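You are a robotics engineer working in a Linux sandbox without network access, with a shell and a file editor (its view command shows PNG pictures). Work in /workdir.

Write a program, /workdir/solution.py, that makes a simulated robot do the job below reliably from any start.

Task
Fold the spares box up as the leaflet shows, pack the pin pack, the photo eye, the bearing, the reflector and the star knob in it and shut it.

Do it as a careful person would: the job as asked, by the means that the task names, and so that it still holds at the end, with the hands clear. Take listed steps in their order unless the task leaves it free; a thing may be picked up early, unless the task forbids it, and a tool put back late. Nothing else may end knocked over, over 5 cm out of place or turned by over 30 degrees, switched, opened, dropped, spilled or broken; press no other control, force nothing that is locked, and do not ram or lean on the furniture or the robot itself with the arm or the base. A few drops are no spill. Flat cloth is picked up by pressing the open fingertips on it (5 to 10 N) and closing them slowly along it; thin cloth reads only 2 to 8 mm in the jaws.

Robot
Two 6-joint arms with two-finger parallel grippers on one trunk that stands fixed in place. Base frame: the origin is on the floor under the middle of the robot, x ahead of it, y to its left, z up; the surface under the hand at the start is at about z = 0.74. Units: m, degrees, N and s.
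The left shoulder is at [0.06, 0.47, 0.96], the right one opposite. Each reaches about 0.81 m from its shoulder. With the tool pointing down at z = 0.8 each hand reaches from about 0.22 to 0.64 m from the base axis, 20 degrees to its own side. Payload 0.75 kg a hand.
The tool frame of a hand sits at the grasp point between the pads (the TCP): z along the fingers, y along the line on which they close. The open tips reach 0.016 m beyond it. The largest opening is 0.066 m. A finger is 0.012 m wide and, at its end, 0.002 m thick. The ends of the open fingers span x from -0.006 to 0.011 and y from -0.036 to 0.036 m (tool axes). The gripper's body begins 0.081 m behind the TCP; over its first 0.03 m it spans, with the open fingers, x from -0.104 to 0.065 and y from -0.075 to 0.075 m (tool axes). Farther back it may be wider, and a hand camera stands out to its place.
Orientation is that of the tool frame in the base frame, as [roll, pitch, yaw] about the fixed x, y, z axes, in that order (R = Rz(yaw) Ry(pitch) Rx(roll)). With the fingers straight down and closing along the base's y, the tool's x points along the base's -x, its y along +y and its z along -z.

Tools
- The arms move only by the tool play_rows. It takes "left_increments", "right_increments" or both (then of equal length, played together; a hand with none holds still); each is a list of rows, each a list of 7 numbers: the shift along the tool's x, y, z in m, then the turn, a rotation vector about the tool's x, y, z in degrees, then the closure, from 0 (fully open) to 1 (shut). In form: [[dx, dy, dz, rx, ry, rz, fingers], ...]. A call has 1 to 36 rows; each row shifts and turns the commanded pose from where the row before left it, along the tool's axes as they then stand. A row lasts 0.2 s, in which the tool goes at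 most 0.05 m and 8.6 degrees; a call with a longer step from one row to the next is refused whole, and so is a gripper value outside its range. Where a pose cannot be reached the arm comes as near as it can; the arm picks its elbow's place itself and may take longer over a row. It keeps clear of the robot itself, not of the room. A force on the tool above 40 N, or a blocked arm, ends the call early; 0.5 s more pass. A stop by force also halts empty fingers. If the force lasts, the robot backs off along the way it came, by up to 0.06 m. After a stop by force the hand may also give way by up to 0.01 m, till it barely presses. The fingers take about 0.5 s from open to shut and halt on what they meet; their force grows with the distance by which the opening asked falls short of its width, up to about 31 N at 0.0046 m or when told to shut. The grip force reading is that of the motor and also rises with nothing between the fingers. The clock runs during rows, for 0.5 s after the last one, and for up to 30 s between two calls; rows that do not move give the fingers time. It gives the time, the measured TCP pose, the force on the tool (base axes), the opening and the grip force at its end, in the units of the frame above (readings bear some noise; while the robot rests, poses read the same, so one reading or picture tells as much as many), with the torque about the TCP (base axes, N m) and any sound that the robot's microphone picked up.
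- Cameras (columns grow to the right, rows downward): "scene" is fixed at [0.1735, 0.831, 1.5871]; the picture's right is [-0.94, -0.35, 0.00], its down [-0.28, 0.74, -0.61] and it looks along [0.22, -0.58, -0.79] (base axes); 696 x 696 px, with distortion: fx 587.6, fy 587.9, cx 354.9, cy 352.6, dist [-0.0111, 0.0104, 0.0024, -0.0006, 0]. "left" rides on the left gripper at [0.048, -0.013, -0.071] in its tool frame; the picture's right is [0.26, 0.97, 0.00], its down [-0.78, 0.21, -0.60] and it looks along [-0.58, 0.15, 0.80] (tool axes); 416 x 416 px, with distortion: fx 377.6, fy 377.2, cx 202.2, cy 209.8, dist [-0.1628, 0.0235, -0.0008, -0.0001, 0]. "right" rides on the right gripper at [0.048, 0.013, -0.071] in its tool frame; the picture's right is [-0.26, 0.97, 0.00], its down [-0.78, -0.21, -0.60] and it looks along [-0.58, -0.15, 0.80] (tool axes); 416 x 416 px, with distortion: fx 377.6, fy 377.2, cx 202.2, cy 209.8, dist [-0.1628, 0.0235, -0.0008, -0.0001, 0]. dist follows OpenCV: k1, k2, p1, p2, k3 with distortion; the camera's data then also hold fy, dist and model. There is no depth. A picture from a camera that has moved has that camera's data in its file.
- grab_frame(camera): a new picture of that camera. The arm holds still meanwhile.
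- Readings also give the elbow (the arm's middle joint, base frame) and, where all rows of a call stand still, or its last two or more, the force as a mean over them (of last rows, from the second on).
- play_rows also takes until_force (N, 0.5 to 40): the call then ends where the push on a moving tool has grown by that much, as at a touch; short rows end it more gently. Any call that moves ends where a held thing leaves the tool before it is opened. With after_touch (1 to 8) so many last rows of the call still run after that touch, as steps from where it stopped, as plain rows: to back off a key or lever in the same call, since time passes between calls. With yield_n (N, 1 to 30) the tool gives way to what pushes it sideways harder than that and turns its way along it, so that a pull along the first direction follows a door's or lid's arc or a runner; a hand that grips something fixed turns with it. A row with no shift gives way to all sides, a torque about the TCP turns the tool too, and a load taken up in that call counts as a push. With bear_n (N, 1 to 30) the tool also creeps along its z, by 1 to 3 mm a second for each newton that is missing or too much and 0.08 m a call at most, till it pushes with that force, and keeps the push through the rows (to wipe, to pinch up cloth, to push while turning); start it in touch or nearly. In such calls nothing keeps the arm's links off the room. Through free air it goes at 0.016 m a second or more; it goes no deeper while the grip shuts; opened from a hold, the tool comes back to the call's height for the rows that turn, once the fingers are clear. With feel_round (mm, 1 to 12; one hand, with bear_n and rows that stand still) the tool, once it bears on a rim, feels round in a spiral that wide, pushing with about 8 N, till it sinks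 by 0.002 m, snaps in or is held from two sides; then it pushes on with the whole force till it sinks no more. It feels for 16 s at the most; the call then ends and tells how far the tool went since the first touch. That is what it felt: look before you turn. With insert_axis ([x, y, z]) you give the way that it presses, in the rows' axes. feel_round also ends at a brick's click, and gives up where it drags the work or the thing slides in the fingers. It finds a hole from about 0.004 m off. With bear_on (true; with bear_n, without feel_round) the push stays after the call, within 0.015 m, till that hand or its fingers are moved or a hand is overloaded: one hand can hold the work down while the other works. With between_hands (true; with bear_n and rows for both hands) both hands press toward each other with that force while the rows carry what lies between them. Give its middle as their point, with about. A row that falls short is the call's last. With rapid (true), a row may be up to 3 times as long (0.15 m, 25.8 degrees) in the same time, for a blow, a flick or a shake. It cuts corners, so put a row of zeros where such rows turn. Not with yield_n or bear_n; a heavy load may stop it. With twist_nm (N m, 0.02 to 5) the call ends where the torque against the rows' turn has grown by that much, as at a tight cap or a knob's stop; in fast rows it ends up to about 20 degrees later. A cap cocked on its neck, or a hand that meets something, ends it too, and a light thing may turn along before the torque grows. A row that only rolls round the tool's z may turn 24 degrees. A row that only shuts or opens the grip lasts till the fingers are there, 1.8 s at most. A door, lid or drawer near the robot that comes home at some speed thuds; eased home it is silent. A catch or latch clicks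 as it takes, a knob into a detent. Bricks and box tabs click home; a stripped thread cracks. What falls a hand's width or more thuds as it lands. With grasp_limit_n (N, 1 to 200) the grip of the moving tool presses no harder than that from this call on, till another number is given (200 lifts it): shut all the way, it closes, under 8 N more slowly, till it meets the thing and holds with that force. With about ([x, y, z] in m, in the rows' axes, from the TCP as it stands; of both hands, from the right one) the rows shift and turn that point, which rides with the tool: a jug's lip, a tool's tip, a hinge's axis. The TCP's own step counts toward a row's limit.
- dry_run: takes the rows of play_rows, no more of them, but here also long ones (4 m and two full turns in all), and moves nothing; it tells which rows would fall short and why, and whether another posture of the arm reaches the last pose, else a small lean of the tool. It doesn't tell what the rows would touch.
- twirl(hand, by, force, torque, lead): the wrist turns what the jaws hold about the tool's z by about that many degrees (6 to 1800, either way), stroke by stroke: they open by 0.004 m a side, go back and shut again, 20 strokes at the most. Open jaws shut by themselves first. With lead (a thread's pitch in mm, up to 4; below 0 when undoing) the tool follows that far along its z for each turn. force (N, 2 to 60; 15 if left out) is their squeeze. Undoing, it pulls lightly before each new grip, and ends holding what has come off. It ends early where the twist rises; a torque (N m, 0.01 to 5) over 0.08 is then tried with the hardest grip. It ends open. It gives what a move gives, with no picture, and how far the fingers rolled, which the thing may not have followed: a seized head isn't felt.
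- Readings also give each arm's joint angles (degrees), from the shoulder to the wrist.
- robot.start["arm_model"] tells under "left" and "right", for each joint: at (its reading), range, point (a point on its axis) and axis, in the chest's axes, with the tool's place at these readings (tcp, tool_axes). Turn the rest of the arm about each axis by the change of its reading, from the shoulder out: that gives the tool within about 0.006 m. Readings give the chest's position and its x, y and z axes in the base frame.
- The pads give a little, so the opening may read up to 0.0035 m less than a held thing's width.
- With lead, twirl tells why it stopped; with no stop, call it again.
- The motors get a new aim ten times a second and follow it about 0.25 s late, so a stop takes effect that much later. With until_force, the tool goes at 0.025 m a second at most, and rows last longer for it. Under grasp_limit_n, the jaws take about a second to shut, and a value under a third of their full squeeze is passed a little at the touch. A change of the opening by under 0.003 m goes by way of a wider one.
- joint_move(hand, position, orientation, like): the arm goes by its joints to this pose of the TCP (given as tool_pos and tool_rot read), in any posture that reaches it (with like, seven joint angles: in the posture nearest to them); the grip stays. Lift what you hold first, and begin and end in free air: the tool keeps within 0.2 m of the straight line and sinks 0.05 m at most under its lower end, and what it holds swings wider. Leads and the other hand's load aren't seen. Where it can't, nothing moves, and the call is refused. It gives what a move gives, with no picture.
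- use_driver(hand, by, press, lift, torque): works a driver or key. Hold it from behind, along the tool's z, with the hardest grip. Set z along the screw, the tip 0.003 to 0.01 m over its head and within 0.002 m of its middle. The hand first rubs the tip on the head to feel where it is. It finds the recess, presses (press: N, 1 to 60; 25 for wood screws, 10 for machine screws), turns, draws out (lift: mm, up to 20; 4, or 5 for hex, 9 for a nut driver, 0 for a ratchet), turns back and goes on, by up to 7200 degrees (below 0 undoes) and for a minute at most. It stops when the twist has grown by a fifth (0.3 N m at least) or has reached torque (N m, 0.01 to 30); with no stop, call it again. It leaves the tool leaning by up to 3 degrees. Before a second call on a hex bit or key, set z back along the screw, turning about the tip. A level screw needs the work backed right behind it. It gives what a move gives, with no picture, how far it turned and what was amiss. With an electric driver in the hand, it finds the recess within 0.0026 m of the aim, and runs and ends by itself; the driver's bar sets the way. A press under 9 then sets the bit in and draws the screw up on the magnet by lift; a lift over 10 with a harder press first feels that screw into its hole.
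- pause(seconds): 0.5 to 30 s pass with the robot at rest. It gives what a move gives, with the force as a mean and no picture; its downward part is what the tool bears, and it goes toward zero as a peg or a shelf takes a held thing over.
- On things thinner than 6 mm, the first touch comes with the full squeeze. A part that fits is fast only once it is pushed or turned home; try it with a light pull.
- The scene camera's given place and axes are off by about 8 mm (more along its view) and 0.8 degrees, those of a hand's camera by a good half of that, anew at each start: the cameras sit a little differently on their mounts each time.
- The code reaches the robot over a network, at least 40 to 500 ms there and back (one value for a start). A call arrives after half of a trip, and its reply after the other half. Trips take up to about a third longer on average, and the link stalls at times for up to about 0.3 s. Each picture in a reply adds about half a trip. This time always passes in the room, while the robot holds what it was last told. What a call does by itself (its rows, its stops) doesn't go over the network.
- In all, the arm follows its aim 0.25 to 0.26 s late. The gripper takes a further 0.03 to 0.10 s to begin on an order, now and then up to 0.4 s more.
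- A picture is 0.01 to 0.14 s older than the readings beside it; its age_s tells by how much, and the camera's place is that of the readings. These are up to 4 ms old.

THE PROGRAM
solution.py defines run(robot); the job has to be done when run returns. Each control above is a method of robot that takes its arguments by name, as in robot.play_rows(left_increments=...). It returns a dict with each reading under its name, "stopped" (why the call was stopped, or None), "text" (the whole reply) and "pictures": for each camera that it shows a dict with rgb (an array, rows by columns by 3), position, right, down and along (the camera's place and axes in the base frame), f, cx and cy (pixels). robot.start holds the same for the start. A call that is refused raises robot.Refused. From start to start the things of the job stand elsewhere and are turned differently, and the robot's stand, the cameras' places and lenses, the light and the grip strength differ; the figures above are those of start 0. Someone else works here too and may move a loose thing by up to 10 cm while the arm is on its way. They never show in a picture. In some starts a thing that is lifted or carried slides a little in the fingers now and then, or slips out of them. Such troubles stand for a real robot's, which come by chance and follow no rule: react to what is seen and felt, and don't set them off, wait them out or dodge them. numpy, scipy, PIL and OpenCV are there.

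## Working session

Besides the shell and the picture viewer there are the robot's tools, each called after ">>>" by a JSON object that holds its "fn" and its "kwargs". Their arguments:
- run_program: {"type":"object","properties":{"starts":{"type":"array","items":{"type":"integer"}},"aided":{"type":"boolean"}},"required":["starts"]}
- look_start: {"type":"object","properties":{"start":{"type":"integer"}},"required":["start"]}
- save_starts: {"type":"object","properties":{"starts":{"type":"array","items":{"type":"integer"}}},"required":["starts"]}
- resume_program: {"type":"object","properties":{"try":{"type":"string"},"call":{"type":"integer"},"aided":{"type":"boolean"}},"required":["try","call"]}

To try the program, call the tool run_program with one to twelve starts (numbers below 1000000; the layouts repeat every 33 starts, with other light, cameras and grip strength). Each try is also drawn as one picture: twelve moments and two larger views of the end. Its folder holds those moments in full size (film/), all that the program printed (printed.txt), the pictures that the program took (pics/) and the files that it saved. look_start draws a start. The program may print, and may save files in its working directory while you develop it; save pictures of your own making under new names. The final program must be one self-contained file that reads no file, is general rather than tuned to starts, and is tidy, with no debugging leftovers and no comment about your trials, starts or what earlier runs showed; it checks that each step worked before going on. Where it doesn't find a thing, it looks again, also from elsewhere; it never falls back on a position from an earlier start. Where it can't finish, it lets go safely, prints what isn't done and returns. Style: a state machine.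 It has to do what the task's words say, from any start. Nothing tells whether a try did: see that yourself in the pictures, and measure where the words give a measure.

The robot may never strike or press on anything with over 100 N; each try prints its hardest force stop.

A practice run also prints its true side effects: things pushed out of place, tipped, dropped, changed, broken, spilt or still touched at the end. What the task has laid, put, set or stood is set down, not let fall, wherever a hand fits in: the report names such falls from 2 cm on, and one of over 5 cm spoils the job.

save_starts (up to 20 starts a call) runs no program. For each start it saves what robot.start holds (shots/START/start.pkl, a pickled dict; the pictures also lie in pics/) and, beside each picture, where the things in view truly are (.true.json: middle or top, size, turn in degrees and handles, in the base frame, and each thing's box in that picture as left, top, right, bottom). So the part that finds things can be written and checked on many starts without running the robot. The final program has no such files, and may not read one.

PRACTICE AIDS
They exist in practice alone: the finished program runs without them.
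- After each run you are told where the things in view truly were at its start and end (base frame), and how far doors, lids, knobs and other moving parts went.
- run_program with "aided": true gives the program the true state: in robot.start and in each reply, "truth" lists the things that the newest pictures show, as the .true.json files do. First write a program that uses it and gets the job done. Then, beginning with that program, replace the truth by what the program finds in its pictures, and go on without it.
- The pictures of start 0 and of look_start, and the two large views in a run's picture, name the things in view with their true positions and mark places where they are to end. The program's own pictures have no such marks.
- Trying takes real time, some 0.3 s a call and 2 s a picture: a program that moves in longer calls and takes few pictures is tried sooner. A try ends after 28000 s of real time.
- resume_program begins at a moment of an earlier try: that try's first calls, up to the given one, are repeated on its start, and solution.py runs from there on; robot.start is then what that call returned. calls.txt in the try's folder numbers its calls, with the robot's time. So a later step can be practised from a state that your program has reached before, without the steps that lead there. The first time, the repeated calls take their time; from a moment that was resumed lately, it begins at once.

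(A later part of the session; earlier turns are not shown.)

```bash
cd /workdir && cat lib/i_bench.py lib/h_parts.py lib/x_dev.py
```

```text
# ---------------------------------------------------------------- knowing where things are, and getting about among them

AMPLE = 12.0


class Bench(Rig):
    """The robot at its table: it keeps track of the box and the parts, and moves the hands clear of them."""

    def __init__(self, robot):
        super().__init__(robot)
        view = self.belief.adopt(View('scene', robot.start['pictures']['scene']))
        self.table, self.parts, self.box_found = Table(view), spare_parts(), False
        self.home = {hand: self.rest_pose(hand, view.p) for hand in HANDS}
        self.unsure, self.stuck = {}, 0
        self.belief.expect_box(vec(400, 250, 0), 0)

    @property
    def box(self):
        return self.belief.box

    # ---- getting about

    @staticmethod
    def rest_pose(hand, eye):
        """A pose beside the shoulder in which the arm hides least of the table from the scene camera."""
        spots = Raster((230, -350), (650, 650), 50).points.reshape(-1, 3)
        sight = spots[:, None] + (eye - spots)[:, None] * np.arange(100, 620, 25)[:, None] / eye[2]

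        def cost(pose):
            joints, _, p, _ = chain(hand, inverse(hand, *pose))
            near = [distance_to_line(sight, a, b) < radius for a, b, radius in
                    ((joints[1], joints[2], 50), (joints[2], joints[3], 45), (joints[3], p, 95))]
            return np.any(near, 0).any(1).sum() + np.linalg.norm(p - vec(400, 100, 0)) / 100
        ways = [-MIRROR[hand] * a for a in range(-90, 136, 15)]
        return min(((SHOULDER[hand] + 260 * heading(a) + 5 * Z, tool(a)) for a in ways), key=cost)

    def obstacles(self, hand=None, box=True, without=None):
        """Points on all that a hand must keep clear of; with a hand named, on the other arm too."""
        clouds = [self.table.leaflet] + ([self.arm[OTHER[hand]].cloud()] if hand else [vec(2000, 0, 0)[None]])
        clouds += [part.points() for part in self.parts if part.p is not None and part is not without]
        if box and self.box_found:
            cloud = box_cloud(self.box)
            clouds.append(cloud[cloud[:, 2] > 8])
        return np.concatenate(clouds)

    def ease(self, hand, poses, cloud, gap=WIDEST, load=None):
        """The least margin, in degrees of joint travel or millimetres of clearance, of some poses; at most AMPLE."""
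        least = min([AMPLE] + [room(hand, *pose[:2]) for pose in poses])
        if least < 0:
            return least - AMPLE
        blocks = hand_blocks(gap) if load is None else np.r_[hand_blocks(gap), [load.block]]
        return min([least] + [clearance(hand, *pose[:2], blocks, cloud) for pose in poses])

    def travel(self, hand, p, R, gap=None, height=80.0):
        """Through free air: up, across by the joints and down again, as low as the things in the way allow."""
        arm, cloud, routes = self.arm[hand], self.obstacles(hand), []
        for rise, draw in product((0, 30, 70, 130), (0, 120)):
            ends = [raised(hand, at, axes, height + rise) for at, axes in ((arm.p, arm.R), (p, R))]
            if min(room(hand, *end) for end in ends) < 0:
                continue
            first, last = (inverse(hand, *end) for end in ends)
            route = []
            for t in np.linspace(0, 1, int(np.abs(last - first).max() / 7) + 2):
                at, axes = forward(hand, first + (last - first) * t)
                at = at + draw * sin(180 * t) * unit((SHOULDER[hand] - at) * (1, 1, 0))
                route.append(raised(hand, at, axes, min(ends[0][0][2], ends[1][0][2])))
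            spare = [clearance(hand, *pose, hand_blocks(max(arm.gap, gap or 0)) if arm.load is None else
                               np.r_[hand_blocks(arm.opening), [arm.load.block]], cloud)
                     if room(hand, *pose) > 0 else -100 for pose in route]
            routes.append((min(spare), route))
            if min(spare) > 8:
                break
        if not routes:
            raise Trouble(f'the {hand} hand has no way to {p.round()}')
        route = max(routes, key=lambda r: r[0])[1]
        self.move(**{hand: [to(*route[0]), to(gap=gap, push=0)] + [to(*pose) for pose in route[1:]] + [to(p, R)]},
                  stride=40, turn=8, free=True)

    def rest(self, *hands):
        for hand in hands:
            if np.linalg.norm(self.arm[hand].p - self.home[hand][0]) > 30:
                self.travel(hand, *self.home[hand], WIDEST, 120)

    def withdraw(self, hand):
        """Stops pushing, loosens the grip and draws the fingers back and up."""
        arm = self.arm[hand]
        if arm.p[2] > 190:
            return
        gap = min(WIDEST, arm.opening + 12) if arm.opening > 1 else 0
        self.move(**{hand: [to(push=0), to(gap=gap), to(), to()]})
        p = arm.p - 35 * arm.R[:, 2]
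        self.move(**{hand: [to(p), to(*raised(hand, p, arm.R, p[2] + 45))]}, stride=15, free=True)

    # ---- looking

    def doubt(self, names, *outcomes):
        """Notes that one crease or a tuple of them is being worked: the next look tries these outcomes, the likeliest first."""
        self.unsure[names] = [dict(zip(np.atleast_1d(names).tolist(), np.atleast_1d(angles))) for angles in outcomes]
        for name, angle in self.unsure[names][0].items():
            self.belief.expect_fold(name, angle, 7)

    def best_fit(self, prior, views, widest=40):
        """Fits the box; tries the other outcomes for the creases being worked, and other angles for any panel that is amiss."""
        def retry(folds):
            trial = prior.copy()
            for crease, angle in {**{crease: best.box.fold[crease] for crease in unsure}, **folds}.items():
                trial.expect_fold(crease, angle, 7)
            return trial.fit(views, widest)
        best, unsure = prior.copy().fit(views, widest), {name for outcomes in self.unsure.values() for name in outcomes[0]}
        for outcomes in self.unsure.values():
            for outcome in outcomes[1:]:
                if (trial := retry(outcome)).merit > best.merit + 3:
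                    best = trial
        for name in CREASES:
            panel, worked = NAMES.index(name), name in unsure
            if best.agreement() > 0.45 and (best.agreement(name) < 0.6 if worked else best.missed[panel] > max(8, best.matched[panel])):
                trial = retry({name: best.scan(views, name)})
                if trial.merit > best.merit + 8 and (worked or trial.matched[panel] > max(8, 1.5 * trial.missed[panel])):
                    best = trial
                    unsure.add(name)
        return best

    def believe(self, belief, views):
        self.belief, self.unsure = belief, {}
        for view in views:
            belief.place(view)

    def look(self, *cameras, shift=2.5, enough=0.5):
        """Fits the box to new pictures, and gives the first of them."""
        views = [self.picture(camera) for camera in cameras]
        self.belief.expect_box(shift=shift, turn=shift / 2.5)
        self.belief.loosen_folds(1.0)
        best = self.best_fit(self.belief, views)
        if best.agreement() < enough and 'scene' not in cameras:
            views.append(self.picture('scene'))
            best = self.best_fit(self.belief, views)
        if best.agreement() < enough:
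            raise Trouble('the box is not as it was')
        self.believe(best, views)
        return views[0]

    def find_box(self, view):
        """Searches a whole scene picture for the box."""
        trials = []
        for box in search_box(view, self.box, range(-180, 180, 4))[:3]:
            trial = self.belief.copy()
            trial.expect_box(box.p, box.yaw, 60, 5)
            trial.loosen_folds(2.0)
            trials.append(self.best_fit(trial, [view], 14))
            if trials[-1].agreement() > 0.65:
                break
        best = max(trials, key=lambda belief: belief.merit, default=None)
        if best is None or best.agreement() < 0.45:
            raise Trouble('the box is not to be seen')
        self.believe(best, [view])
        self.box_found = True

    def sight_box(self, hand):
        """Fits the box to a hand's picture, however far off that hand's readings may be; tells whether that worked."""
        view, trial = self.picture(hand), self.belief.copy()
        for box in search_box(view, trial.box, trial.box.yaw + np.arange(-9, 10, 3))[:1]:
            trial.take_in(view, box)
        if trial.fit([view], 20).agreement() < 0.65 or trial.matched.sum() < 60:
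            return False
        self.believe(trial, [view])
        self.arm[hand].settle()
        return True

    def viewpoints(self, hand, target, distances):
        """Free poses from which the hand camera sees a spot: distance, pose and wrist angles."""
        cloud, azimuth, found = self.obstacles(hand), bearing(target - SHOULDER[hand]), []
        for distance, swing, elevation, spin in product(distances, (0, -30, 30, -60, 60), (60, 45, 33), (0, -40, 40, -80, 80)):
            p, R = self.aimed(hand, target, distance, azimuth + swing, elevation, spin)
            if 240 < p[0] < 540 and p[2] > 85 and -R[2, 2] > cos(40) and self.ease(hand, [(p, R)], cloud) > 10:
                wrist = inverse(hand, p, R)[3:]
                if abs(wrist[2]) < 100:
                    found.append((distance, (p, R), wrist))
        return found

    def find_parts(self, view):
        """Looks all over the table in a picture for the parts that are neither packed nor out of its sight."""
        def in_sight(points):
            uv = view.project(points)
            return view.inside(uv, 8) & (sample(cv2.dilate(view.arms, disc(8)), uv) < 0.5)

        def allowed(points):
            leaflet = np.interp(points[..., 1], *self.table.front.T[1::-1], left=1e3, right=1e3) if len(self.table.front) else 1e3
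            return (self.table.margin(points) > 0) & (points[..., 0] < np.minimum(leaflet, 760)) & in_sight(points)
        for part in self.parts:
            if part.packed or (part.p is not None and (not in_sight(part.points()).all() or part.spot(view, 20))):
                continue
            likeness, p, yaw = part.find(view, vec(450, 80, 0), 560, allowed)
            if likeness > (0.5 if part.p is None else 0.6):
                part.p, part.yaw = p, yaw

    def seek(self, part, hand):
        """Looks for a part from farther off, all round where it was."""
        for _, pose, _ in sorted(self.viewpoints(hand, part.p, (260, 330)), key=lambda option: -option[1][0][2])[:4:3]:
            self.travel(hand, *pose, WIDEST)
            if part.spot(self.picture(hand), 130):
                part.packed = part.packed and np.abs(self.box.local(part.p)).max() < 85
                return
        part.p, part.packed = None, False
        raise Trouble(f'the {part.name} is not where it was')

    def hunt_parts(self):
        """Looks over the table with both hand cameras till every part has been seen."""
        for hand, x, y in (('right', 420, -200), ('right', 420, 0), ('left', 480, 200), ('right', 580, -150), ('left', 420, 450)):
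            if all(part.p is not None for part in self.parts):
                return
            self.rest(OTHER[hand])
            options = self.viewpoints(hand, vec(x, y, 0), (330, 400))
            if options:
                self.travel(hand, *max(options, key=lambda o: o[1][0][2])[1], WIDEST)
                self.find_parts(self.picture(hand))
        if any(part.p is None for part in self.parts):
            raise Trouble('a part is not to be found')


# ---------------------------------------------------------------- the spare parts

WHITE, PRINT, BLUE, YELLOW, RED = (215, 215, 210), (165, 165, 162), (45, 80, 160), (205, 170, 25), (185, 30, 30)
ORANGE, STEEL, BLACK, BRASS = (175, 75, 55), (125, 125, 125), (55, 55, 55), (200, 160, 75)


def oblong(first, last, width):
    return np.array([(first, -width / 2, 0), (last, -width / 2, 0), (last, width / 2, 0), (first, width / 2, 0)], float)


def circle(diameter):
    return np.array([diameter / 2 * heading(a) for a in range(0, 360, 15)])


def traits(rgb):
    """Brightness, redness and yellowness, in a measure that the strength of the light only shifts."""
    red, green, blue = np.moveaxis(np.log(np.asarray(rgb, np.float32) + 20), -1, 0)
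    return np.stack([(red + green + blue) / 3, red - green, 0.6 * (green - blue)], -1)


def dull_glare(picture, radius):
    """Paints over the glare and the print within each patch of glossy yellow."""
    red, green, blue = cv2.split(picture)
    yellow = (green > 1.9 * blue + 20) & (red > green)
    pale = (green > blue + 35) & (np.abs(red - green) < 0.07 * red) & (green > 200)
    count, labels = cv2.connectedComponents(cv2.morphologyEx((yellow | pale).astype(np.uint8), cv2.MORPH_CLOSE, disc(radius)))
    for patch in (labels == label for label in range(1, count)):
        if (patch & yellow).sum() > 4 * radius ** 2:
            hull = cv2.fillConvexPoly(np.zeros(patch.shape, np.uint8), cv2.convexHull(cv2.findNonZero(patch.astype(np.uint8))), 1)
            picture[(hull > 0) & ~yellow] = np.percentile(picture[patch & yellow], 70, 0)


class Part:
    """A part: its outline, its looks (layers of outline, foot, top and colour), how it is gripped and where it goes.

    It is gripped across its own y axis. period is the turn after which it looks the same, 0 for a round part.
    """

    def __init__(self, name, outline, height, period, width, level, berth, tint, layers):
        self.name, self.outline, self.height, self.period = name, outline, height, period
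        self.width, self.level, self.berth, self.tint, self.layers = width, level, berth, tint, layers
        self.p, self.yaw, self.packed = None, 0.0, False
        length, breadth = outline[:, :2].max(0)
        self.block = np.array([(-length, -breadth, level - height), (length, breadth, level)])

    def points(self, p=None, yaw=None):
        """Points round the part's top."""
        p, yaw = (self.p, self.yaw) if p is None else (p, yaw)
        ring = np.concatenate([corner + np.arange(0, length, 12)[:, None] * along
                               for corner, along, length, _ in zip(*sides_of(self.outline[:, :2]))])
        return p + np.c_[ring, np.full(len(ring), self.height)] @ rot(yaw * Z).T

    def sketch(self, view, p, yaw, window, ground):
        """How the part would look on a raster, and the cells that it and a margin round it cover."""
        picture = np.zeros(window.points.shape, np.float32) + ground
        covered = np.zeros(window.points.shape[:2], np.float32)
        for outline, foot, top, colour in self.layers:
            flat = p + outline @ rot(yaw * Z).T
            for solid, shade in ((np.r_[flat + foot * Z, flat + top * Z], 0.62), (flat + top * Z, 1.0)):
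                cells = window.shadow(view, [solid])
                picture[cells > 0] = shade * vec(*colour)
                covered = np.maximum(covered, cells)
        return picture, cv2.dilate(covered, disc(int(7 / window.step)))

    def match(self, view, p, reach, step, yaws, allowed=None):
        """The likeness (up to 1), place and heading of the best match within reach of p."""
        level = p[2] + self.layers[-1][2]
        area, window = around(p, reach, step, level), around(p, np.abs(self.outline).max() + 22, step, level)
        rim = len(window.points) // 2 * step
        whole = Raster(area.low - rim, area.points[-1, -1, :2] + rim, step, level)
        picture = whole.of(view, view.soft)
        seen = picture.any(2) & (whole.of(view, view.arms) < 0.5)
        if seen.sum() < 100:
            return 0.0, p, self.yaw
        picture[~seen] = ground = np.median(picture[seen], 0)
        if self.tint == YELLOW:
            dull_glare(picture, int(5 / step))
        picture = traits(picture) - traits(ground)
        energy, open_cells = (picture ** 2).sum(2), 1 if allowed is None else allowed(area.points)
        hue = (traits(self.tint) - traits(ground)) * np.float32((1, 0, 0) if self.tint == BLACK else (0, 1, 1))
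        tint = picture @ (hue / (hue @ hue))
        found = []
        for yaw in yaws:
            drawn, mask = self.sketch(view, p, yaw, window, ground)
            sketch = traits(cv2.GaussianBlur(drawn, (0, 0), 0.8))
            sketch = (sketch - sketch[mask > 0].mean(0)) * mask[..., None]
            sums = [cv2.matchTemplate(image, mask, cv2.TM_CCORR) for image in (energy, *cv2.split(picture))]
            spread = np.maximum(sums[0] - sum(s ** 2 for s in sums[1:]) / mask.sum(), 0.35 * (sketch ** 2).sum())
            likeness = cv2.matchTemplate(picture, sketch, cv2.TM_CCORR) / np.sqrt(spread * (sketch ** 2).sum())
            tinted = cv2.erode((np.abs(drawn - self.tint).sum(2) < 60).astype(np.float32), disc(int(1.5 / step)))
            likeness *= np.clip(cv2.matchTemplate(tint, tinted, cv2.TM_CCORR) / max(tinted.sum(), 1) / 0.4, 0, 1)
            found.append((*peak_of(likeness * open_cells, area), yaw))
        likeness, place, yaw = max(found, key=lambda f: f[0])
        return likeness, place + p[2] * Z, yaw

    def find(self, view, p, reach, allowed=None):
        """A coarse search, then a fine one."""
        _, p, yaw = self.match(view, p, reach, 2.5, np.arange(0, max(self.period, 1), 15), allowed)
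        return self.match(view, p, 6, 1.0, yaw + np.arange(-10, 11, 2) if self.period else [0.0])

    def spot(self, view, reach):
        """Looks for the part near where it was; notes its place if it is there."""
        likeness, p, yaw = self.find(view, self.p, reach)
        if likeness > 0.5:
            self.p, self.yaw = p, yaw
        return likeness > 0.5


def spare_parts():
    """The parts, in the order in which they are packed. Berths are in the box's axes, with each part along its y."""
    return [
        Part('pin pack', oblong(-45, 45, 28), 22, 360, 28, 6, (-48, 0), BLUE,
             [(oblong(-45, 45, 28), 0, 22, WHITE), (oblong(-28, 41, 12), 22, 22, PRINT), (oblong(-45, -32, 28), 22, 22, BLUE)]),
        Part('photo eye', oblong(-35, 35, 30), 20, 180, 30, 6, (-6, -22), YELLOW, [(oblong(-23, 23, 30), 0, 20, YELLOW)]),
        Part('bearing', circle(40), 17, 0, 40, 5, (41, -30), ORANGE,
             [(circle(40), 0, 17, STEEL), (circle(35), 17, 17, ORANGE), (circle(23), 17, 17, STEEL), (circle(17), 17, 17, BLACK)]),
        Part('reflector', oblong(-25, 25, 36), 16, 180, 36, 5, (43, 27), RED,
             [(oblong(-25, 25, 36), 0, 15, WHITE), (oblong(-22, 22, 30), 16, 16, RED)]),
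        Part('star knob', circle(40), 24, 0, 36, 5, (-4, 37), BLACK,
             [(circle(37), 0, 12, BLACK), (circle(18), 12, 24, BLACK), (circle(11), 24, 24, BRASS)]),
    ]


import pickle, sys, time, traceback
ASSIST=False
LIMIT={'roll_front':3,'crease_lid':20,'fold_back_ears':6,'raise_back':6,'pack':14}; SKIP=set()
np.set_printoptions(precision=1,suppress=True,linewidth=200)
TN={'left side':'side-','right side':'side+','left front ear':'front ear-','right front ear':'front ear+','left back ear':'back ear-','right back ear':'back ear+','front wall':'front','wall top':'top','inner wall':'inner','back wall':'back','lid':'lid','left lid wing':'wing-','right lid wing':'wing+','lid flap':'flap'}
PARTN=('pin pack','photo eye','bearing','reflector','star knob')
KINDS=('Belief','Arm','Table','Part','Job')
def freeze(o,memo):
    if type(o).__name__ in KINDS:
        if id(o) not in memo:
            memo[id(o)]=d={'__kind':type(o).__name__}
            d.update({k:freeze(v,memo) for k,v in o.__dict__.items() if k not in('robot','readings')})
        return memo[id(o)]
    if type(o) is dict: return {k:freeze(v,memo) for k,v in o.items()}
    if type(o) in(list,tuple): return type(o)(freeze(v,memo) for v in o)
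    return o
def thaw(o,memo):
    if type(o) is dict and '__kind' in o:
        if id(o) not in memo:
            C=globals()[o['__kind']]; memo[id(o)]=x=C.__new__(C)
            x.__dict__.update({k:thaw(v,memo) for k,v in o.items() if k!='__kind'})
        return memo[id(o)]
    if type(o) is dict: return {k:thaw(v,memo) for k,v in o.items()}
    if type(o) in(list,tuple): return type(o)(thaw(v,memo) for v in o)
    return o
def slim(r): return {k:v for k,v in r.items() if k not in('pictures','truth','arm_model')}
LOG=open('log.txt','w')
def say(*a,loud=False):
    print(*a,file=LOG,flush=True)
    if loud: _print(*a)
_print=print
class Spy:
    def __init__(s,robot): s.r=robot; s.start=robot.start; s.Refused=robot.Refused; s.log=[]; s.parts={}; s.last=robot.start; s.fold=dict.fromkeys(CREASES,0.0); s.box=None; s.n=0; s.note(robot.start); s.job=None; s.seen={}; s.calls=[]
    def note(s,r):
        for t in r.get('truth',[]):
            if t['name'] in PARTN: s.parts[t['name']]=t
            if t['name']=='spares box': s.box=t
            elif t['name'][11:] in TN: s.fold[TN[t['name'][11:]]]=t['now']; getattr(s,'seen',{})[TN[t['name'][11:]]]=s.n
    def __getattr__(s,name):
        if name=='seen': raise AttributeError
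        def call(**kw):
            r=getattr(s.r,name)(**kw); s.n+=1
            if name=='grab_frame':
                s.note(r); c=kw['camera']; pic=dict(r['pictures'][c]); pic['png']=cv2.imencode('.png',pic.pop('rgb'))[1].tobytes()
                s.log.append(dict(tag=s.job.state,cam=c,pic=pic,n=s.n,last=slim(s.last),truth={t['name']:t for t in r.get('truth',[])},fold=dict(s.fold),belief=freeze(s.job.belief.copy(),{}),unsure=dict(s.job.unsure)))
            else:
                s.last=r; fr=sys._getframe(1); names=[]
                while fr and len(names)<4: names.append(fr.f_code.co_name); fr=fr.f_back
                s.calls.append(dict(n=s.n,who=names,kw=kw,r=slim(r),cmd={h:(a.p,a.R,a.gap,a.push) for h,a in s.job.arm.items()},off={h:s.job.belief.offsets(h) for h in HANDS},box=(s.job.box.p,s.job.box.R)))
                for l in r['text'].split('\n'):
                    if l and not l.startswith(('time:','left_','right_','chest','stops so')) and 'joints allow' not in l: say(f'   MSG#{s.n}',l[:130])
            return r
        return call
def truth_line(g):
    s=g.robot; b=g.box
    if not s.box: return ''
    d=from_metres(s.box['centre'])-b.p
    return f"err{d[:2]} {wrap(s.box['yaw']-b.yaw):.1f} "+' '.join(f'{k}={b.fold[k]:.0f}({a:.0f})' for k,a in s.fold.items() if abs(a-b.fold[k])>3.5 and s.seen.get(k,-9)>s.n-3)
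def spy_on(C,name,after=None,before=None):
    f=getattr(C,name)
    def g(self,*a,**k):
        if before: before(self,*a,**k)
        r=f(self,*a,**k)
        if after: after(self,r,*a,**k)
        return r
    setattr(C,name,g)
def believed(g,belief,views):
    say(f"  #{g.robot.n} look {'+'.join(v.camera[0] for v in views)} {belief.matched.sum()}/{belief.missed.sum()} {truth_line(g)}",' '.join(f'->{k}={belief.box.fold[k]:.0f}' for k in g._u))
def assist(g):
    s=g.robot
    for k,a in s.fold.items():
        if s.seen.get(k,-9)>s.n-2 and abs(a-g.box.fold[k])>15:
            say(f'  WRONG {k} {g.box.fold[k]:.0f}->{a:.0f}')
            if ASSIST: g.belief.expect_fold(k,a,2)
spy_on(Bench,'believe',after=lambda g,r,b,v:(believed(g,b,v),assist(g)),before=lambda g,b,v:setattr(g,'_u',[k for o in g.unsure.values() for k in o[0]]))
def fitted(g,r,*a,**k):
    if r.agreement()<0.55: say(f'  #{g.robot.n} poor fit {r.matched.sum()}/{r.missed.sum()}')
spy_on(Bench,'best_fit',after=fitted)
for nm in ('stow','take'): spy_on(Handler,nm,before=lambda g,*a,nm=nm:say(f' #{g.robot.n} {nm}',a[0].name,a[0].p[:2],*([a[1].hand,np.array(a[1][2:]),*a[2:]] if nm!='shift' else [])))
for nm in ('carry','drag'): spy_on(Handler,nm,before=lambda g,a,nm=nm:say(f' #{g.robot.n} {nm} from',g.box.p[:2],round(g.box.yaw),'to',getattr(a,'p',a)[:2]))
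spy_on(Folder,'work',before=lambda g,c,*a:say(f' #{g.robot.n} work {c.name} {c.fold:.0f} along{c.along} pitch{c.pitch} at',g.box.p[:2],round(g.box.yaw)))
for nm in ('turn_ear','sweep','roll','straddle_front','lift_lid','push_up','lean_lid','tuck'): spy_on(Folder,nm,before=lambda g,*a,nm=nm:say(f' #{g.robot.n} {nm}',*a))
spy_on(Rig,'insist',after=lambda g,r,h,*a:say('   insist',h,r,g.arm[h].push))
def spotted(p,r,view,reach):
    s=SPY[0]; t=s.parts.get(p.name)
    if view.camera!='scene' or not r or not t or np.linalg.norm((from_metres(t['centre'])-p.p)[:2])>12: say(f'   spot {p.name} {view.camera[0]} {r}',*([p.p[:2],'err',(from_metres(t['centre'])-p.p)[:2],round(wrap(t['yaw']-p.yaw,180)) if p.period else '',f"z{t['centre'][2]*1000-740:.0f} tilt{t['tilt']}"] if t and p.p is not None else []))
spy_on(Part,'spot',after=spotted)
SPY=[]
def print(*a,**k):
    if k: return _print(*a,**k)
    say(f'#{SPY[0].n}',*[str(x).replace('Trouble while ','').split('; the comm')[0][:110] for x in a],loud=True)
def stepping(g):
    s=g.robot
    pickle.dump(dict(job=freeze(g,{}),readings=slim(g.readings),n=s.n,fold=s.fold,box=s.box,parts=s.parts),open(f'ck_{s.n}.pkl','wb'))
    tag='recover' if g.shaken else g.state
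    if tag!=getattr(s,'tag_'): say(f"#{s.n} t={g.readings['time']:.0f} [{time.time()-T0:.0f}s cpu {time.process_time()-C0:.0f}] {tag}",loud=False); s.tag_=tag
    if not g.shaken and g.visits[g.state]>=LIMIT.get(g.state,99) and g.state in SKIP:
        say(f'#{s.n} SKIP {g.state}',loud=True); g.state=list(g.STATES)[list(g.STATES).index(g.state)+1]
        for h in HANDS: g.let_go(h)
    if STOP and g.state==STOP and not g.shaken: raise KeyboardInterrupt
spy_on(Job,'step',before=stepping)
def run(robot):
    global T0,C0
    T0=time.time(); C0=time.process_time(); spy=Spy(robot); spy.tag_=None; SPY[:]=[spy]
    if RESUME:
        import base64; st=min((pickle.loads(base64.b64decode(r)) for r in RESUME.split()),key=lambda st:abs(st['readings']['time']-robot.start['time'])/100+np.linalg.norm(np.subtract(st['readings']['left_tool_pos'],robot.start['left_tool_pos']))+np.linalg.norm(np.subtract(st['readings']['right_tool_pos'],robot.start['right_tool_pos']))); say('resumed',st['n'],st['readings']['time'],robot.start['time']); g=thaw(st['job'],{}); g.robot=spy; g.readings=st['readings']; spy.fold,spy.box,spy.n,spy.parts=st['fold'],st['box'],st['n'],st['parts']
        for old,new in zip(g.parts,spare_parts()): old.__dict__.update({k:v for k,v in new.__dict__.items() if k not in('p','yaw','packed')})
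    else: g=Job(spy)
    spy.job=g
    import os; say('cwd',os.getcwd(),sys.argv)
    if 'variant' in globals(): say('variant',variant(g),loud=True)
    try: main(g) if 'main' in globals() else g.run()
    except KeyboardInterrupt: pass
    except Exception: say(traceback.format_exc()[-1500:],loud=True)
    finally:
        say(f"END #{spy.n} t={g.readings['time']:.0f} real {time.time()-T0:.0f}s cpu {time.process_time()-C0:.0f}s",g.state,dict(g.visits),loud=True)
        pickle.dump(spy.log,open('log.pkl','wb')); pickle.dump(spy.calls,open('calls.pkl','wb'))
```

```bash
cd /workdir && cat lib/k_folder.py lib/f_fold.py; cat dev/v2.py; cat mk; cat /tmp/ed1.py
```

```text
# ---------------------------------------------------------------- the folds

PIN_FORCE = 20.0
EAR_PEAK = 164


def profile(box, tip, lean, gap, finger=1, push=None, pitch=0):
    """A waypoint in the box's middle plane: the rear (1) or front (-1) fingertip at (y, z), the tips leaning to the rear."""
    middle = np.array(tip) - finger * gap / 2 * vec(cos(lean), sin(lean))
    return to(box.at(0, *middle), box.R @ tool(0, lean, 90) @ rot(pitch * Y), gap, None if push is None else box.R @ vec(0, *push))


def on_outside(name, distance, off=0, **fold):
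    """(y, z) in the box's axes of a point on the outer face of the lid or its flap, at a distance from their crease."""
    return Box(np.zeros(3), np.eye(3), fold).on(name, 0, PANELS[name][1][1] + distance, -CARD / 2 - off)[1:]


class Folder(Handler):
    """The strokes that fold the box."""

    # ---- flaps that lie on the table

    def plan_crease(self, hand, name, box):
        """The best way to work a crease on a box standing so, with its margin."""
        cloud, plans = self.obstacles(box=False), []
        for along, pitch in product((0, -30, 30) if 'side' in name else (0,), (0,) if name == 'inner' else (0, 10, -10, 20, -20)):
            crease = Crease(box, hand, name, along, pitch)
            inside = crease.stance(42)
            poses = [crease.inner(-inside, z, -2, WIDEST) for z in (3, 75)] + [crease.inner(-35, 3, roll, 50) for roll in (14, 28, 42)]
            support = self.table.margin(crease.point(WIDEST - inside, 0)) - 3
            plans.append((min(support, self.ease(hand, poses, cloud)) - abs(pitch) / 20 - abs(along) / 60, crease))
        return max(plans, key=lambda plan: plan[0])

    def work(self, crease, peak=135):
        """Works a crease once more, and looks how far it then stays folded."""
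        hand, arm = crease.hand, self.arm[crease.hand]
        p, R = crease.inner(-crease.stance(42), 75, 0, WIDEST)[:2]
        if np.linalg.norm(arm.p - p) > 40 or np.linalg.norm(rotvec(arm.R.T @ R)) > 20:
            self.rest(OTHER[hand])
            self.travel(hand, p, R, WIDEST)
            self.look(hand, shift=4)
            crease.follow(self.box)
        flatten = peak >= 135 and crease.fold > (58 if 'side' in crease.name else 48)
        inside, roll = crease.stance(crease.length + 4 if flatten else 42), 0 if flatten else -1.7 if crease.fold < 5 else -1
        self.move(**{hand: [crease.inner(-inside, crease.length * sin(min(crease.fold, 90)) + 12, roll, WIDEST)]}, free=True)
        self.look(hand)
        crease.follow(self.box)
        self.move(**{hand: [crease.inner(-inside, 6, roll, WIDEST)]})
        self.move(**{hand: [crease.inner(-inside, CARD, roll, WIDEST), to(push=-PIN_FORCE * Z)]}, stride=4)
        pinned, fold = self.inner_finger(crease), crease.fold
        try:
            if flatten:
                self.flatten(crease, inside)
            else:
                self.doubt(crease.name, *((10, 0, 24) if fold < 5 else (42, 28, 56, fold, 70) if fold < 31 else
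                                          (0.53 * peak, 0.42 * peak, 0.64 * peak, fold)))
                self.stroke(crease, inside, self.ground_outer_finger(crease, inside, roll), peak)
        except Stopped:
            pass
        self.belief.expect_box(self.box.p + 0.7 * (self.inner_finger(crease) - pinned) * heading(crease.heading))
        self.unpin(crease)
        self.look(hand, 'scene', shift=9)
        if fold >= 5 and self.box.fold[crease.name] < 22:
            self.belief.expect_fold(crease.name, 0, 0.2)

    def inner_finger(self, crease):
        arm = self.arm[crease.hand]
        p, R = arm.pose
        return (p - crease.origin) @ heading(crease.heading) - arm.opening / 2 * abs(R[:, 1] @ heading(crease.heading))

    def ground_outer_finger(self, crease, inside, roll):
        """Rolls the pinned hand till its torque tells that the outer fingertip just clears the table."""
        def tipping():
            return self.arm[crease.hand].torque @ heading(crease.heading + 90)
        while crease.fold < 3 and tipping() > 0.1 and roll > -6:
            roll -= 0.7
            self.move(**{crease.hand: [crease.inner(-inside, CARD, roll, WIDEST)]})
        while tipping() < 0.4 and roll < 2:
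            roll += 0.4
            self.move(**{crease.hand: [crease.inner(-inside, CARD, roll, WIDEST)]})
        return roll

    def stroke(self, crease, inside, roll, peak):
        """The outer finger takes the flap by its edge and lifts it as the hand rolls about the inner finger."""
        hand, fold = crease.hand, crease.fold
        fresh = fold < 5
        end = roll + (42 if crease.name == 'inner' else 27) * crease.length / 63 if fresh else 42
        rolls, width, grip = np.linspace(roll, end, 9)[1:], crease.contact(inside, fold, roll)[0], 16.5 if fresh else 11
        if fold < 31:
            gap = crease.contact(inside, crease.rolling(inside, fold, roll, rolls)[-1], end)[0] - 10
            self.move(**{hand: [crease.inner(-inside, CARD, roll, width, gap), to(), to()]}, grip=grip)
            inside += np.clip(self.arm[hand].opening + 1.5 - width, -3, 3)
            path = [crease.inner(-inside, CARD, r, crease.contact(inside, f, r)[0] - 1.5, gap, crease.force(min(3, (r + 3) / 4), PIN_FORCE))
                    for f, r in zip(crease.rolling(inside, fold, roll, rolls), rolls)]
        else:
            widths = [crease.contact(inside, np.interp(r, [roll, end], [fold + 10, peak]), r)[0] for r in rolls]
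            path = [crease.inner(-inside, CARD, roll, width - 2, width - 6), to(), to()]
            path += [crease.inner(-inside, CARD, r, w, w - 2, crease.force(3, PIN_FORCE)) for w, r in zip(widths, rolls)]
        self.move(**{hand: path}, turn=1.5 if fresh else 2.7, grip=grip)
        if fresh:
            self.wait(3)

    def flatten(self, crease, inside):
        """Bends a flap that already stands right over towards its parent, and keeps it so for a moment.

        A side cannot go as far as a wing, as its ears then meet the walls and splay.
        """
        def way(fold, roll, push):
            return crease.inner(-inside, CARD, roll, min(WIDEST, crease.contact(inside, fold, roll)[0]), None, push)
        start, side = min(crease.fold, 95), 'side' in crease.name
        self.doubt(crease.name, *((87, 97, 76) if side else (98, 85, 110)), crease.fold)
        for ear in ('front ear', 'back ear') * side:
            self.doubt(ear + crease.name[-1], -14, -32, 0)
        path = [way(f, np.interp(f, [start, 115, 150, 172], [0, 40, 40, 15]), crease.force(np.interp(f, [start, 100, 135, 160], [0, 4, 4, 0]), PIN_FORCE))
                for f in np.linspace(start, 161 if side else 172, 15)]
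        self.move(**{crease.hand: path}, turn=3, grip=25)
        self.wait(8 if side else 4)
        self.move(**{crease.hand: [way(f, r, -PIN_FORCE * Z) for f, r in ((140, 28), (110, 20), (85, 5))]})

    def unpin(self, crease):
        """Rolls the hand upright about the inner finger as the jaws open, and lifts it."""
        arm = self.arm[crease.hand]
        u, width = self.inner_finger(crease), arm.opening
        roll = np.degrees(np.arcsin(arm.R[:, 2] @ heading(crease.heading)))
        push = -min(0.45 * PIN_FORCE, np.linalg.norm(arm.push)) * Z
        self.move(**{crease.hand: [crease.inner(u, CARD, roll, width, arm.gap, push)]})
        arm.gap = width
        path = [crease.inner(u, CARD, roll * (1 - t), width + (WIDEST - width) * t)
                for t in np.linspace(0, 1, max(3, int((WIDEST - width) / 6)))[1:]]
        self.move(**{crease.hand: path + [to(), to(push=0), crease.inner(u, 75, 0, WIDEST)]}, turn=5, free=True)

    # ---- ears and walls

    def ear_grip(self, name, pitches, fold, side=None, above=0):
        """The pose that pinches a front ear. While it turns, its side is tilted out, which lifts its tip over the grooves."""
        sign, wall = 1 if name.endswith('+') else -1, 'side' + name[-1]
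        p = self.box.but({wall: side or 83, name: fold}).on(name, sign * (106.5 + above), -112)
        axes = self.box.but({wall: side or 89, name: fold}).frames()[name][0] @ np.c_[-sign * Y, Z, -sign * X]
        return p, axes @ rot(np.interp(fold, [70, 165], pitches) * Y)

    def plan_ear(self, name):
        """The hand's pitch at the start and the end of a front ear's turn, with the margin that this leaves."""
        cloud = self.obstacles('right', box=False)

        def margin(pitches):
            poses = [self.ear_grip(name, pitches, fold) for fold in np.linspace(-10, EAR_PEAK, 12)]
            return self.ease('right', poses + [self.ear_grip(name, pitches, fold, 89, 45) for fold in (-10, 100)], cloud, 10)
        return max(((margin(pitches) - np.abs(pitches).sum() / 20, pitches) for pitches in ((0, 0), (0, 10), (10, 10), (-10, -10), (-10, 10))))

    def turn_ear(self, name, pitches, seconds):
        """Pinches a front ear, turns it right over about its crease, keeps it so for some seconds and leads it back."""
        def lying(above):
            return self.ear_grip(name, pitches, max(self.box.fold[name], -10), self.box.fold['side' + name[-1]], above)
        self.travel('right', *lying(45), WIDEST)
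        self.look('right', shift=2)
        self.move(right=[to(*lying(32), 44), to(*lying(0))], stride=10, free=True)
        self.move(right=[to(gap=0), to(), to()], grip=200)
        start = max(self.box.fold[name], -10)
        self.doubt(name, 82, 65, 97, 45, start)
        if not 0.7 < self.arm['right'].opening < 6:
            raise Trouble('the ear is not in the fingers')
        self.move(right=[to(*self.ear_grip(name, pitches, fold)) for fold in np.linspace(start, EAR_PEAK, 23)], turn=8)
        self.wait(seconds)
        self.move(right=[to(*self.ear_grip(name, pitches, fold)) for fold in np.linspace(EAR_PEAK, 100, 9)]
                  + [to(gap=30), to(), to(), to(*self.ear_grip(name, pitches, 100, 89, 45))], turn=8, stride=12, free=True)
        self.look_at_front()

    def look_at_front(self):
        self.travel('right', *self.aimed('right', self.box.at(0, -85, 30), 225, self.box.yaw + 55, 55), WIDEST)
        self.look('right', 'scene')

    def ear_sweep(self, name, fold, outer=95, off=0):
        """The waypoint with one finger on a back ear's outer face, or so far off it, and the other outside its side."""
        x, y = 89.5 - 37 * sin(fold) + (10 + off) * cos(fold), 76 + 37 * cos(fold) + (10 + off) * sin(fold)
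        outer = max(outer, x)
        return to(self.box.at((1 if name.endswith('+') else -1) * (x + outer) / 2, y, 24), self.box.R @ tool(-90, 25, -90), outer - x)

    def sweep(self, name):
        """Sweeps a back ear round with one finger while the other backs up the side, and then squeezes it against the side."""
        sign = 1 if name.endswith('+') else -1
        p, R = self.ear_sweep(name, min(self.box.fold[name], 85))[:2]
        self.travel('left', p + 55 * Z, R, WIDEST)
        self.look('left', shift=2)
        start = min(self.box.fold[name], 85)
        p, R, gap, _ = self.ear_sweep(name, start, off=7 if start > 20 else 13)
        self.move(left=[to(p + 45 * Z, R, gap), to(), to(), to(p)], stride=10, free=True, grip=200)
        if self.arm['left'].pose[0][2] > p[2] + 6:
            self.doubt(name, start, start - 20, start + 20)
            raise Trouble('the fingers came down on the ear')
        self.doubt(name, 98, 82, 112, 60, start)
        path = [self.ear_sweep(name, fold, np.interp(fold, [110, 150], [95, 91])) for fold in np.linspace(start, 150, 16)]
        self.move(left=path + [to(self.box.at(sign * 85.5, 41, 24), gap=0), to(), to()], stride=8)
        self.wait(4)
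        self.move(left=[to(gap=22), to(), to()])
        overlook = self.aimed('left', self.box.at(sign * 50, 85, 25), 190, self.box.yaw - 90, 55)
        self.move(left=[to(self.arm['left'].p + 48 * Z), to(*overlook, WIDEST)], stride=15, free=True)
        self.look('left', 'scene')

    def roll(self):
        """The right hand scoops the front wall up and rolls the inner wall over and in; it ends astride both."""
        arm = self.arm['right']
        from_flat = ((104, 1, 36), (90, 1, 36), (85, 7, 36), (80, 14, 38), (77, 25, 40), (77, 37, 40), (77, 50, 37), (77, 63, 32), (77, 76, 26), (77, 88, 20))
        from_half_way = ((104, 5, 42), (42, 16, 42), (38, 40, 42), (38, 65, 40), (38, 86, 35), (58, 86, 22))
        arc = from_flat if self.box.fold['front'] < 22 else from_half_way

        def scoop():
            return [profile(self.box, (-79 - r * cos(a), CARD / 2 + r * sin(a)), lean, 0) for r, a, lean in arc]

        def astride(y, z, lean, outer, push=(0, 0)):
            return profile(self.box, (y, z), lean, (y - outer) / cos(lean), push=push)
        self.travel('right', scoop()[0][0] + 60 * Z, scoop()[0][1], WIDEST)
        self.look('right', shift=2)
        self.move(right=[to(gap=0), to(), to(scoop()[0][0] + 10 * Z), scoop()[0]], stride=10, free=True, grip=200)
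        self.doubt(('front', 'top', 'inner'), (89, 80, 99), (50, 50, 47), (51, 31, 69), (50, 20, 40), (42, 5, 20), (22, 4, 15), (3, 2, 12))
        self.move(right=scoop()[1:], stride=8, turn=4, grip=200)
        if self.arm['left'].pose[0][2] > CARD + 6:
            raise Trouble('the box tips up instead of the front wall')
        for stage in ([(-90, 60, 20, -90), (-78, 58, 20, -78, (5, 0)), (-67, 55, 20, -94, (6, -7)), (-64, 48, 15, -94, (2, -12))],
                      [(-61, 42, 10, -88, (0, -11))], [(-54, 34, 5, -88, (0, -7)), (-47, 25, 0, -87, (0, -5))],
                      [(-47, 14, 0, -85, (0, -2)), (-50, 7, 0, -83)]):
            self.move(right=[astride(*way) for way in stage], stride=4, turn=4)
            if stage[-1][1] == 42 and arm.pose[0][2] + arm.opening / 2 * sin(10) > 46:
                raise Trouble('the inner wall does not go down')
        self.move(right=[astride(-57, 6, 0, -82), astride(-62, 7, 0, -81)], stride=4)

    def straddle_front(self):
        """Sets the right hand's fingers astride the front wall that stands rolled in."""
        self.travel('right', self.box.at(0, -72, 85), self.box.R @ tool(0), WIDEST)
        self.look('right', shift=2)
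        self.doubt(('front', 'top', 'inner'), (89, 80, 99), (50, 50, 47))
        self.move(right=[to(self.box.at(0, -72, 60), gap=40), to(self.box.at(0, -72, 7))], stride=8)

    def press_home(self):
        """Pinches the front and inner walls together at their foot, lifts them till the tabs pass the base, and presses these in."""
        self.move(right=[to(gap=0), to(), to()], grip=200)
        for force in (6, 12, 18):
            self.move(right=[to(self.box.at(0, -74, 8), push=force * Z), to(), to()])
            if self.arm['right'].opening < 10:
                break
        for force in (12, 22, 28, 33):
            if self.clicks < 2:
                self.move(right=[to(push=-force * Z), to(), to()])
        self.move(right=[to(push=0), to(gap=40), to(), to(), to(self.box.at(0, -74, 85), gap=WIDEST)], stride=15, free=True)
        self.look_at_front()

    def lift_lid(self):
        """The left hand pinches the flap and lifts the lid by it, so that a finger can get under the lid afterwards."""
        def way(angle, out=22):
            box, flap = self.box, max(self.box.fold['flap'], 42)
            return to(box.but({'back': 0.65 * angle, 'lid': 0.35 * angle, 'flap': flap}).on('flap', 0, 272.5 + out),
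                      box.R @ tool(0, 90 - angle - flap, -90))
        self.travel('left', *way(0, 72)[:2], 44)
        self.look('left')
        self.move(left=[to(*way(0, 60)[:2], 34), way(0)], stride=10, free=True)
        self.move(left=[to(gap=0), to(), to()], grip=200)
        if not 0.7 < self.arm['left'].opening < 6:
            raise Trouble('the flap is not in the fingers')
        path = [way(a) for a in (*np.linspace(0, 55, 10), 44, 33, 22)] + [to(gap=34), to(), to(), way(22, 75), to(gap=WIDEST)]
        self.doubt(('back', 'lid'), (13, 0), (25, 0), (0, 0), (37, 2), (10, 12), (0, 15))
        self.move(left=path, stride=15, free=True)
        self.look('left', 'scene')

    def push_up(self):
        """The left hand slides under the lid and pushes the back wall upright for a moment."""
        box, start = self.box, max(20, self.box.fold['back'] + self.box.fold['lid'] - 10)
        path = [profile(box, on_outside('lid', np.interp(t, [30, 90], [120, 50]), np.interp(t, [20, 65], [22, 0]),
                                        back=0.85 * t, lid=0.15 * t), -50, 0) for t in np.linspace(start, 107, 12)]
        self.travel('left', box.at(0, 315, 50), path[0][1], 0)
        self.move(left=[to(box.at(0, 305, 10)), to(box.at(0, 255, 12))], stride=12, free=True)
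        self.doubt(('back', 'lid'), (44, 3), (56, 3), (30, 3), (15, 2), (40, 18), (25, 25))
        self.move(left=path, stride=15)
        self.wait(5)
        self.move(left=path[:1:-1] + [to(path[2][0] + box.R @ vec(0, 110, 10))], free=True)
        self.rest('left')
        self.look('scene', 'right')

    def lean_lid(self):
        """With the right hand as a stop before the box, the left one leans the lid over and stays astride its crease."""
        box = self.box

        def way(t):
            back = min(0.85 * t, 90)
            tip = on_outside('lid', np.interp(t, [40, 95], [120, 57]), np.interp(t, [20, 65], [22, 0]), back=back, lid=t - back)
            return profile(self.box, tip, -np.interp(t, [105, 140], [50, 42]), np.interp(t, [80, 110], [0, 64]), -1,
                           np.interp(t, [60, 105], [0, 6]) * vec(-sin(t), cos(t)))
        self.rest('left')
        self.travel('right', box.at(0, -105, 90), box.R @ tool(0, 40, 90), WIDEST)
        self.look('right', 'scene', shift=4)
        self.move(right=[to(gap=0), to()] + [profile(self.box, (y, 36), 40, 0) for y in (-95, -82)], stride=10, free=True, grip=200)
        self.travel('left', way(35)[0] + box.R @ vec(0, 85, 0), way(35)[1], 0)
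        self.doubt(('back', 'lid'), (90, 52), (90, 38), (90, 66), (103, 25), (75, 45), (55, 25), (45, 5))
        self.move(left=[way(t) for t in np.linspace(35, 142, 16)], stride=15)
        self.insist('left', 1.5, 12, 2)

    def tuck(self):
        """The right hand takes lid and flap between its fingers, bends the flap under and leads it in behind the front wall."""
        def astride(front, rear, push=None):
            span = np.subtract(rear, front)
            return profile(self.box, front, bearing(span), np.linalg.norm(span), -1, push, -15)

        def way(lid, flap, push=None, off=0):
            front = on_outside('flap', 27, off, back=90, lid=lid, flap=flap)
            return astride(front, on_outside('lid', np.clip(50 - front[0], 112, 136), off, back=90, lid=lid), push)

        def low(y, z, lid, push=None):
            return astride((y, z), on_outside('lid', 112, back=90, lid=lid), push)
        over = way(56, self.box.fold['flap'])
        self.move(right=[to(self.box.at(0, -125, 45)), to(self.box.at(0, -125, 175), over[1], 50), to(over[0] + 55 * Z)], free=True)
        self.look('right', 'scene', enough=0.35)
        flap = self.box.fold['flap']
        self.doubt(('back', 'lid', 'flap'), (88, 93, 86), (88, 75, 70), (85, 60, 60), (70, 50, 55), (50, 45, 55), (45, 30, 50), (85, 60, 0))
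        self.move(right=[way(56, flap, off=10)] + [way(lid, flap, (0, -2)) for lid in (56, 62, 68)], stride=8)
        self.insist('right', 1.5, 6, 1)
        self.move(left=[to(push=-1.5 * self.box.R[:, 1]), to()])
        self.move(right=[way(68, flap + t * (112 - flap), (4 * t, -3)) for t in np.linspace(0, 1, 8)], stride=5)
        self.insist('right', 2, 9, 1)
        self.move(right=[way(73, 108), low(-64.5, 55, 77.5), low(-67, 55, 80)], stride=4)
        self.move(right=[low(-78, 56, 84, (0, -4)), to(), to()], stride=4)
        self.move(right=[low(-90, 52, 91, (0, -8)), to(), to()], stride=4)
        self.wait(10)
        self.move(right=[to(push=0), to(self.arm['right'].p + 70 * Z)], stride=10, free=True)
        self.move(left=[to(push=0), to(self.arm['left'].p + self.box.R @ vec(0, 50, 50))], stride=10, free=True)


# ---------------------------------------------------------------- folding a flap that lies on the table, with one hand

class Crease:
    """The upright plane across a crease whose parent panel lies on the table: u points outwards, z up.

    The inner finger stands on the parent and the outer finger works the flap. Roll swings the tips outwards.
    """

    def __init__(self, box, hand, name, along, pitch):
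        self.hand, self.name, self.along, self.pitch = hand, name, along, pitch
        self.follow(box)
        facing = bearing(self.origin - SHOULDER[hand])
        self.side = 1 if abs(wrap(self.heading - 90 - facing)) < 90 else -1

    def follow(self, box):
        """Takes place and fold from the box. The inner wall and the narrow wall top before it count as one flap."""
        parent, at, out, _ = PANELS['top' if self.name == 'inner' else self.name]
        self.length = (np.subtract(PANELS[self.name][3], at) @ out).max()
        self.fold = box.fold['top'] + 0.87 * box.fold['inner'] if self.name == 'inner' else box.fold[self.name]
        self.origin = box.on(parent, *(at + self.along * vec(-out[1], out[0]))) * (1, 1, 0)
        self.heading = bearing(box.R @ vec(*out, 0))

    def point(self, u, z):
        return self.origin + u * heading(self.heading) + z * Z

    def axes(self, roll):
        return tool(self.heading - 90 * self.side, roll, self.heading) @ rot(self.pitch * max(0, roll) / 42 * Y)

    def force(self, inwards, down):
        return -inwards * heading(self.heading) - down * Z

    def inner(self, u, z, roll, width, gap=None, push=None):
        """The waypoint that puts the inner finger's tip at (u, z)."""
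        tip = self.point(u + width / 2 * cos(roll), z + width / 2 * sin(roll))
        return to(tip, self.axes(roll), width if gap is None else gap, push)

    def skin(self, fold):
        """(u, z) of the edge of the flap's outer face."""
        return vec(self.length * cos(fold) + CARD / 2 * sin(fold), CARD / 2 + self.length * sin(fold) - CARD / 2 * cos(fold))

    def stance(self, most):
        """How far inside the crease the inner finger can stand with the outer one just clear of the flap."""
        return min(WIDEST - 2.5 - self.skin(max(self.fold, 0))[0], most)

    def contact(self, inside, fold, roll):
        """The gap at which the outer finger meets the flap, and how far above its tip the flap's edge then is."""
        u, z = self.skin(fold) + (inside, -CARD)
        width, depth = u * cos(roll) + z * sin(roll), z * cos(roll) - u * sin(roll)
        if fold - roll > 90:
            width = (inside * sin(fold) + CARD / 2) / sin(fold - roll)
        return width, depth

    def rolling(self, inside, fold, roll, rolls):
        """The folds that the flap passes when its edge sticks to the rolling outer finger."""
        folds = np.arange(0.0, 135, 0.25)
        depth = self.contact(inside, fold, roll)[1]
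        return [folds[np.argmin([abs(self.contact(inside, f, r)[1] - depth) for f in folds])] for r in rolls]

MOST_TROUBLES=5
SKIP=set()
for k,v in {'roll_front':3,'crease_lid':18,'fold_back_ears':6,'raise_back':6,'pack':14,'shut':2,'fold_front_ears':14}.items(): Job.STATES[k]=(Job.STATES[k][0],v)
#!/bin/bash
# mk [-s STOPSTATE] [-r NNN_startS/ck_N] [-e dev/eX.py] | mk final
cd /workdir
if [ "$1" = final ]; then cat lib/[a-w]_*.py > solution.py; python -c "import ast;ast.parse(open('solution.py').read())"; exit; fi
S=None; R=; E=/dev/null
while getopts "s:r:e:" o; do case $o in s) S="'$OPTARG'";; r) R=$OPTARG;; e) E=$OPTARG;; esac; done
cat lib/[a-w]_*.py lib/x_dev.py $E > solution.py; echo "STOP=$S" >> solution.py
if [ -n "$R" ]; then echo "RESUME='$(for r in ${R//,/ }; do base64 -w0 runs/$r.pkl; echo -n ' '; done)'" >> solution.py; else echo "RESUME=None" >> solution.py; fi
python -c "import ast;ast.parse(open('solution.py').read())"
import re
def sub(path, old, new, count=1):
    s=open(path).read()
    assert s.count(old)>=1, (path, old[:60])
    assert count!=1 or s.count(old)==1, (path, 'many', old[:60])
    open(path,'w').write(s.replace(old,new))
```

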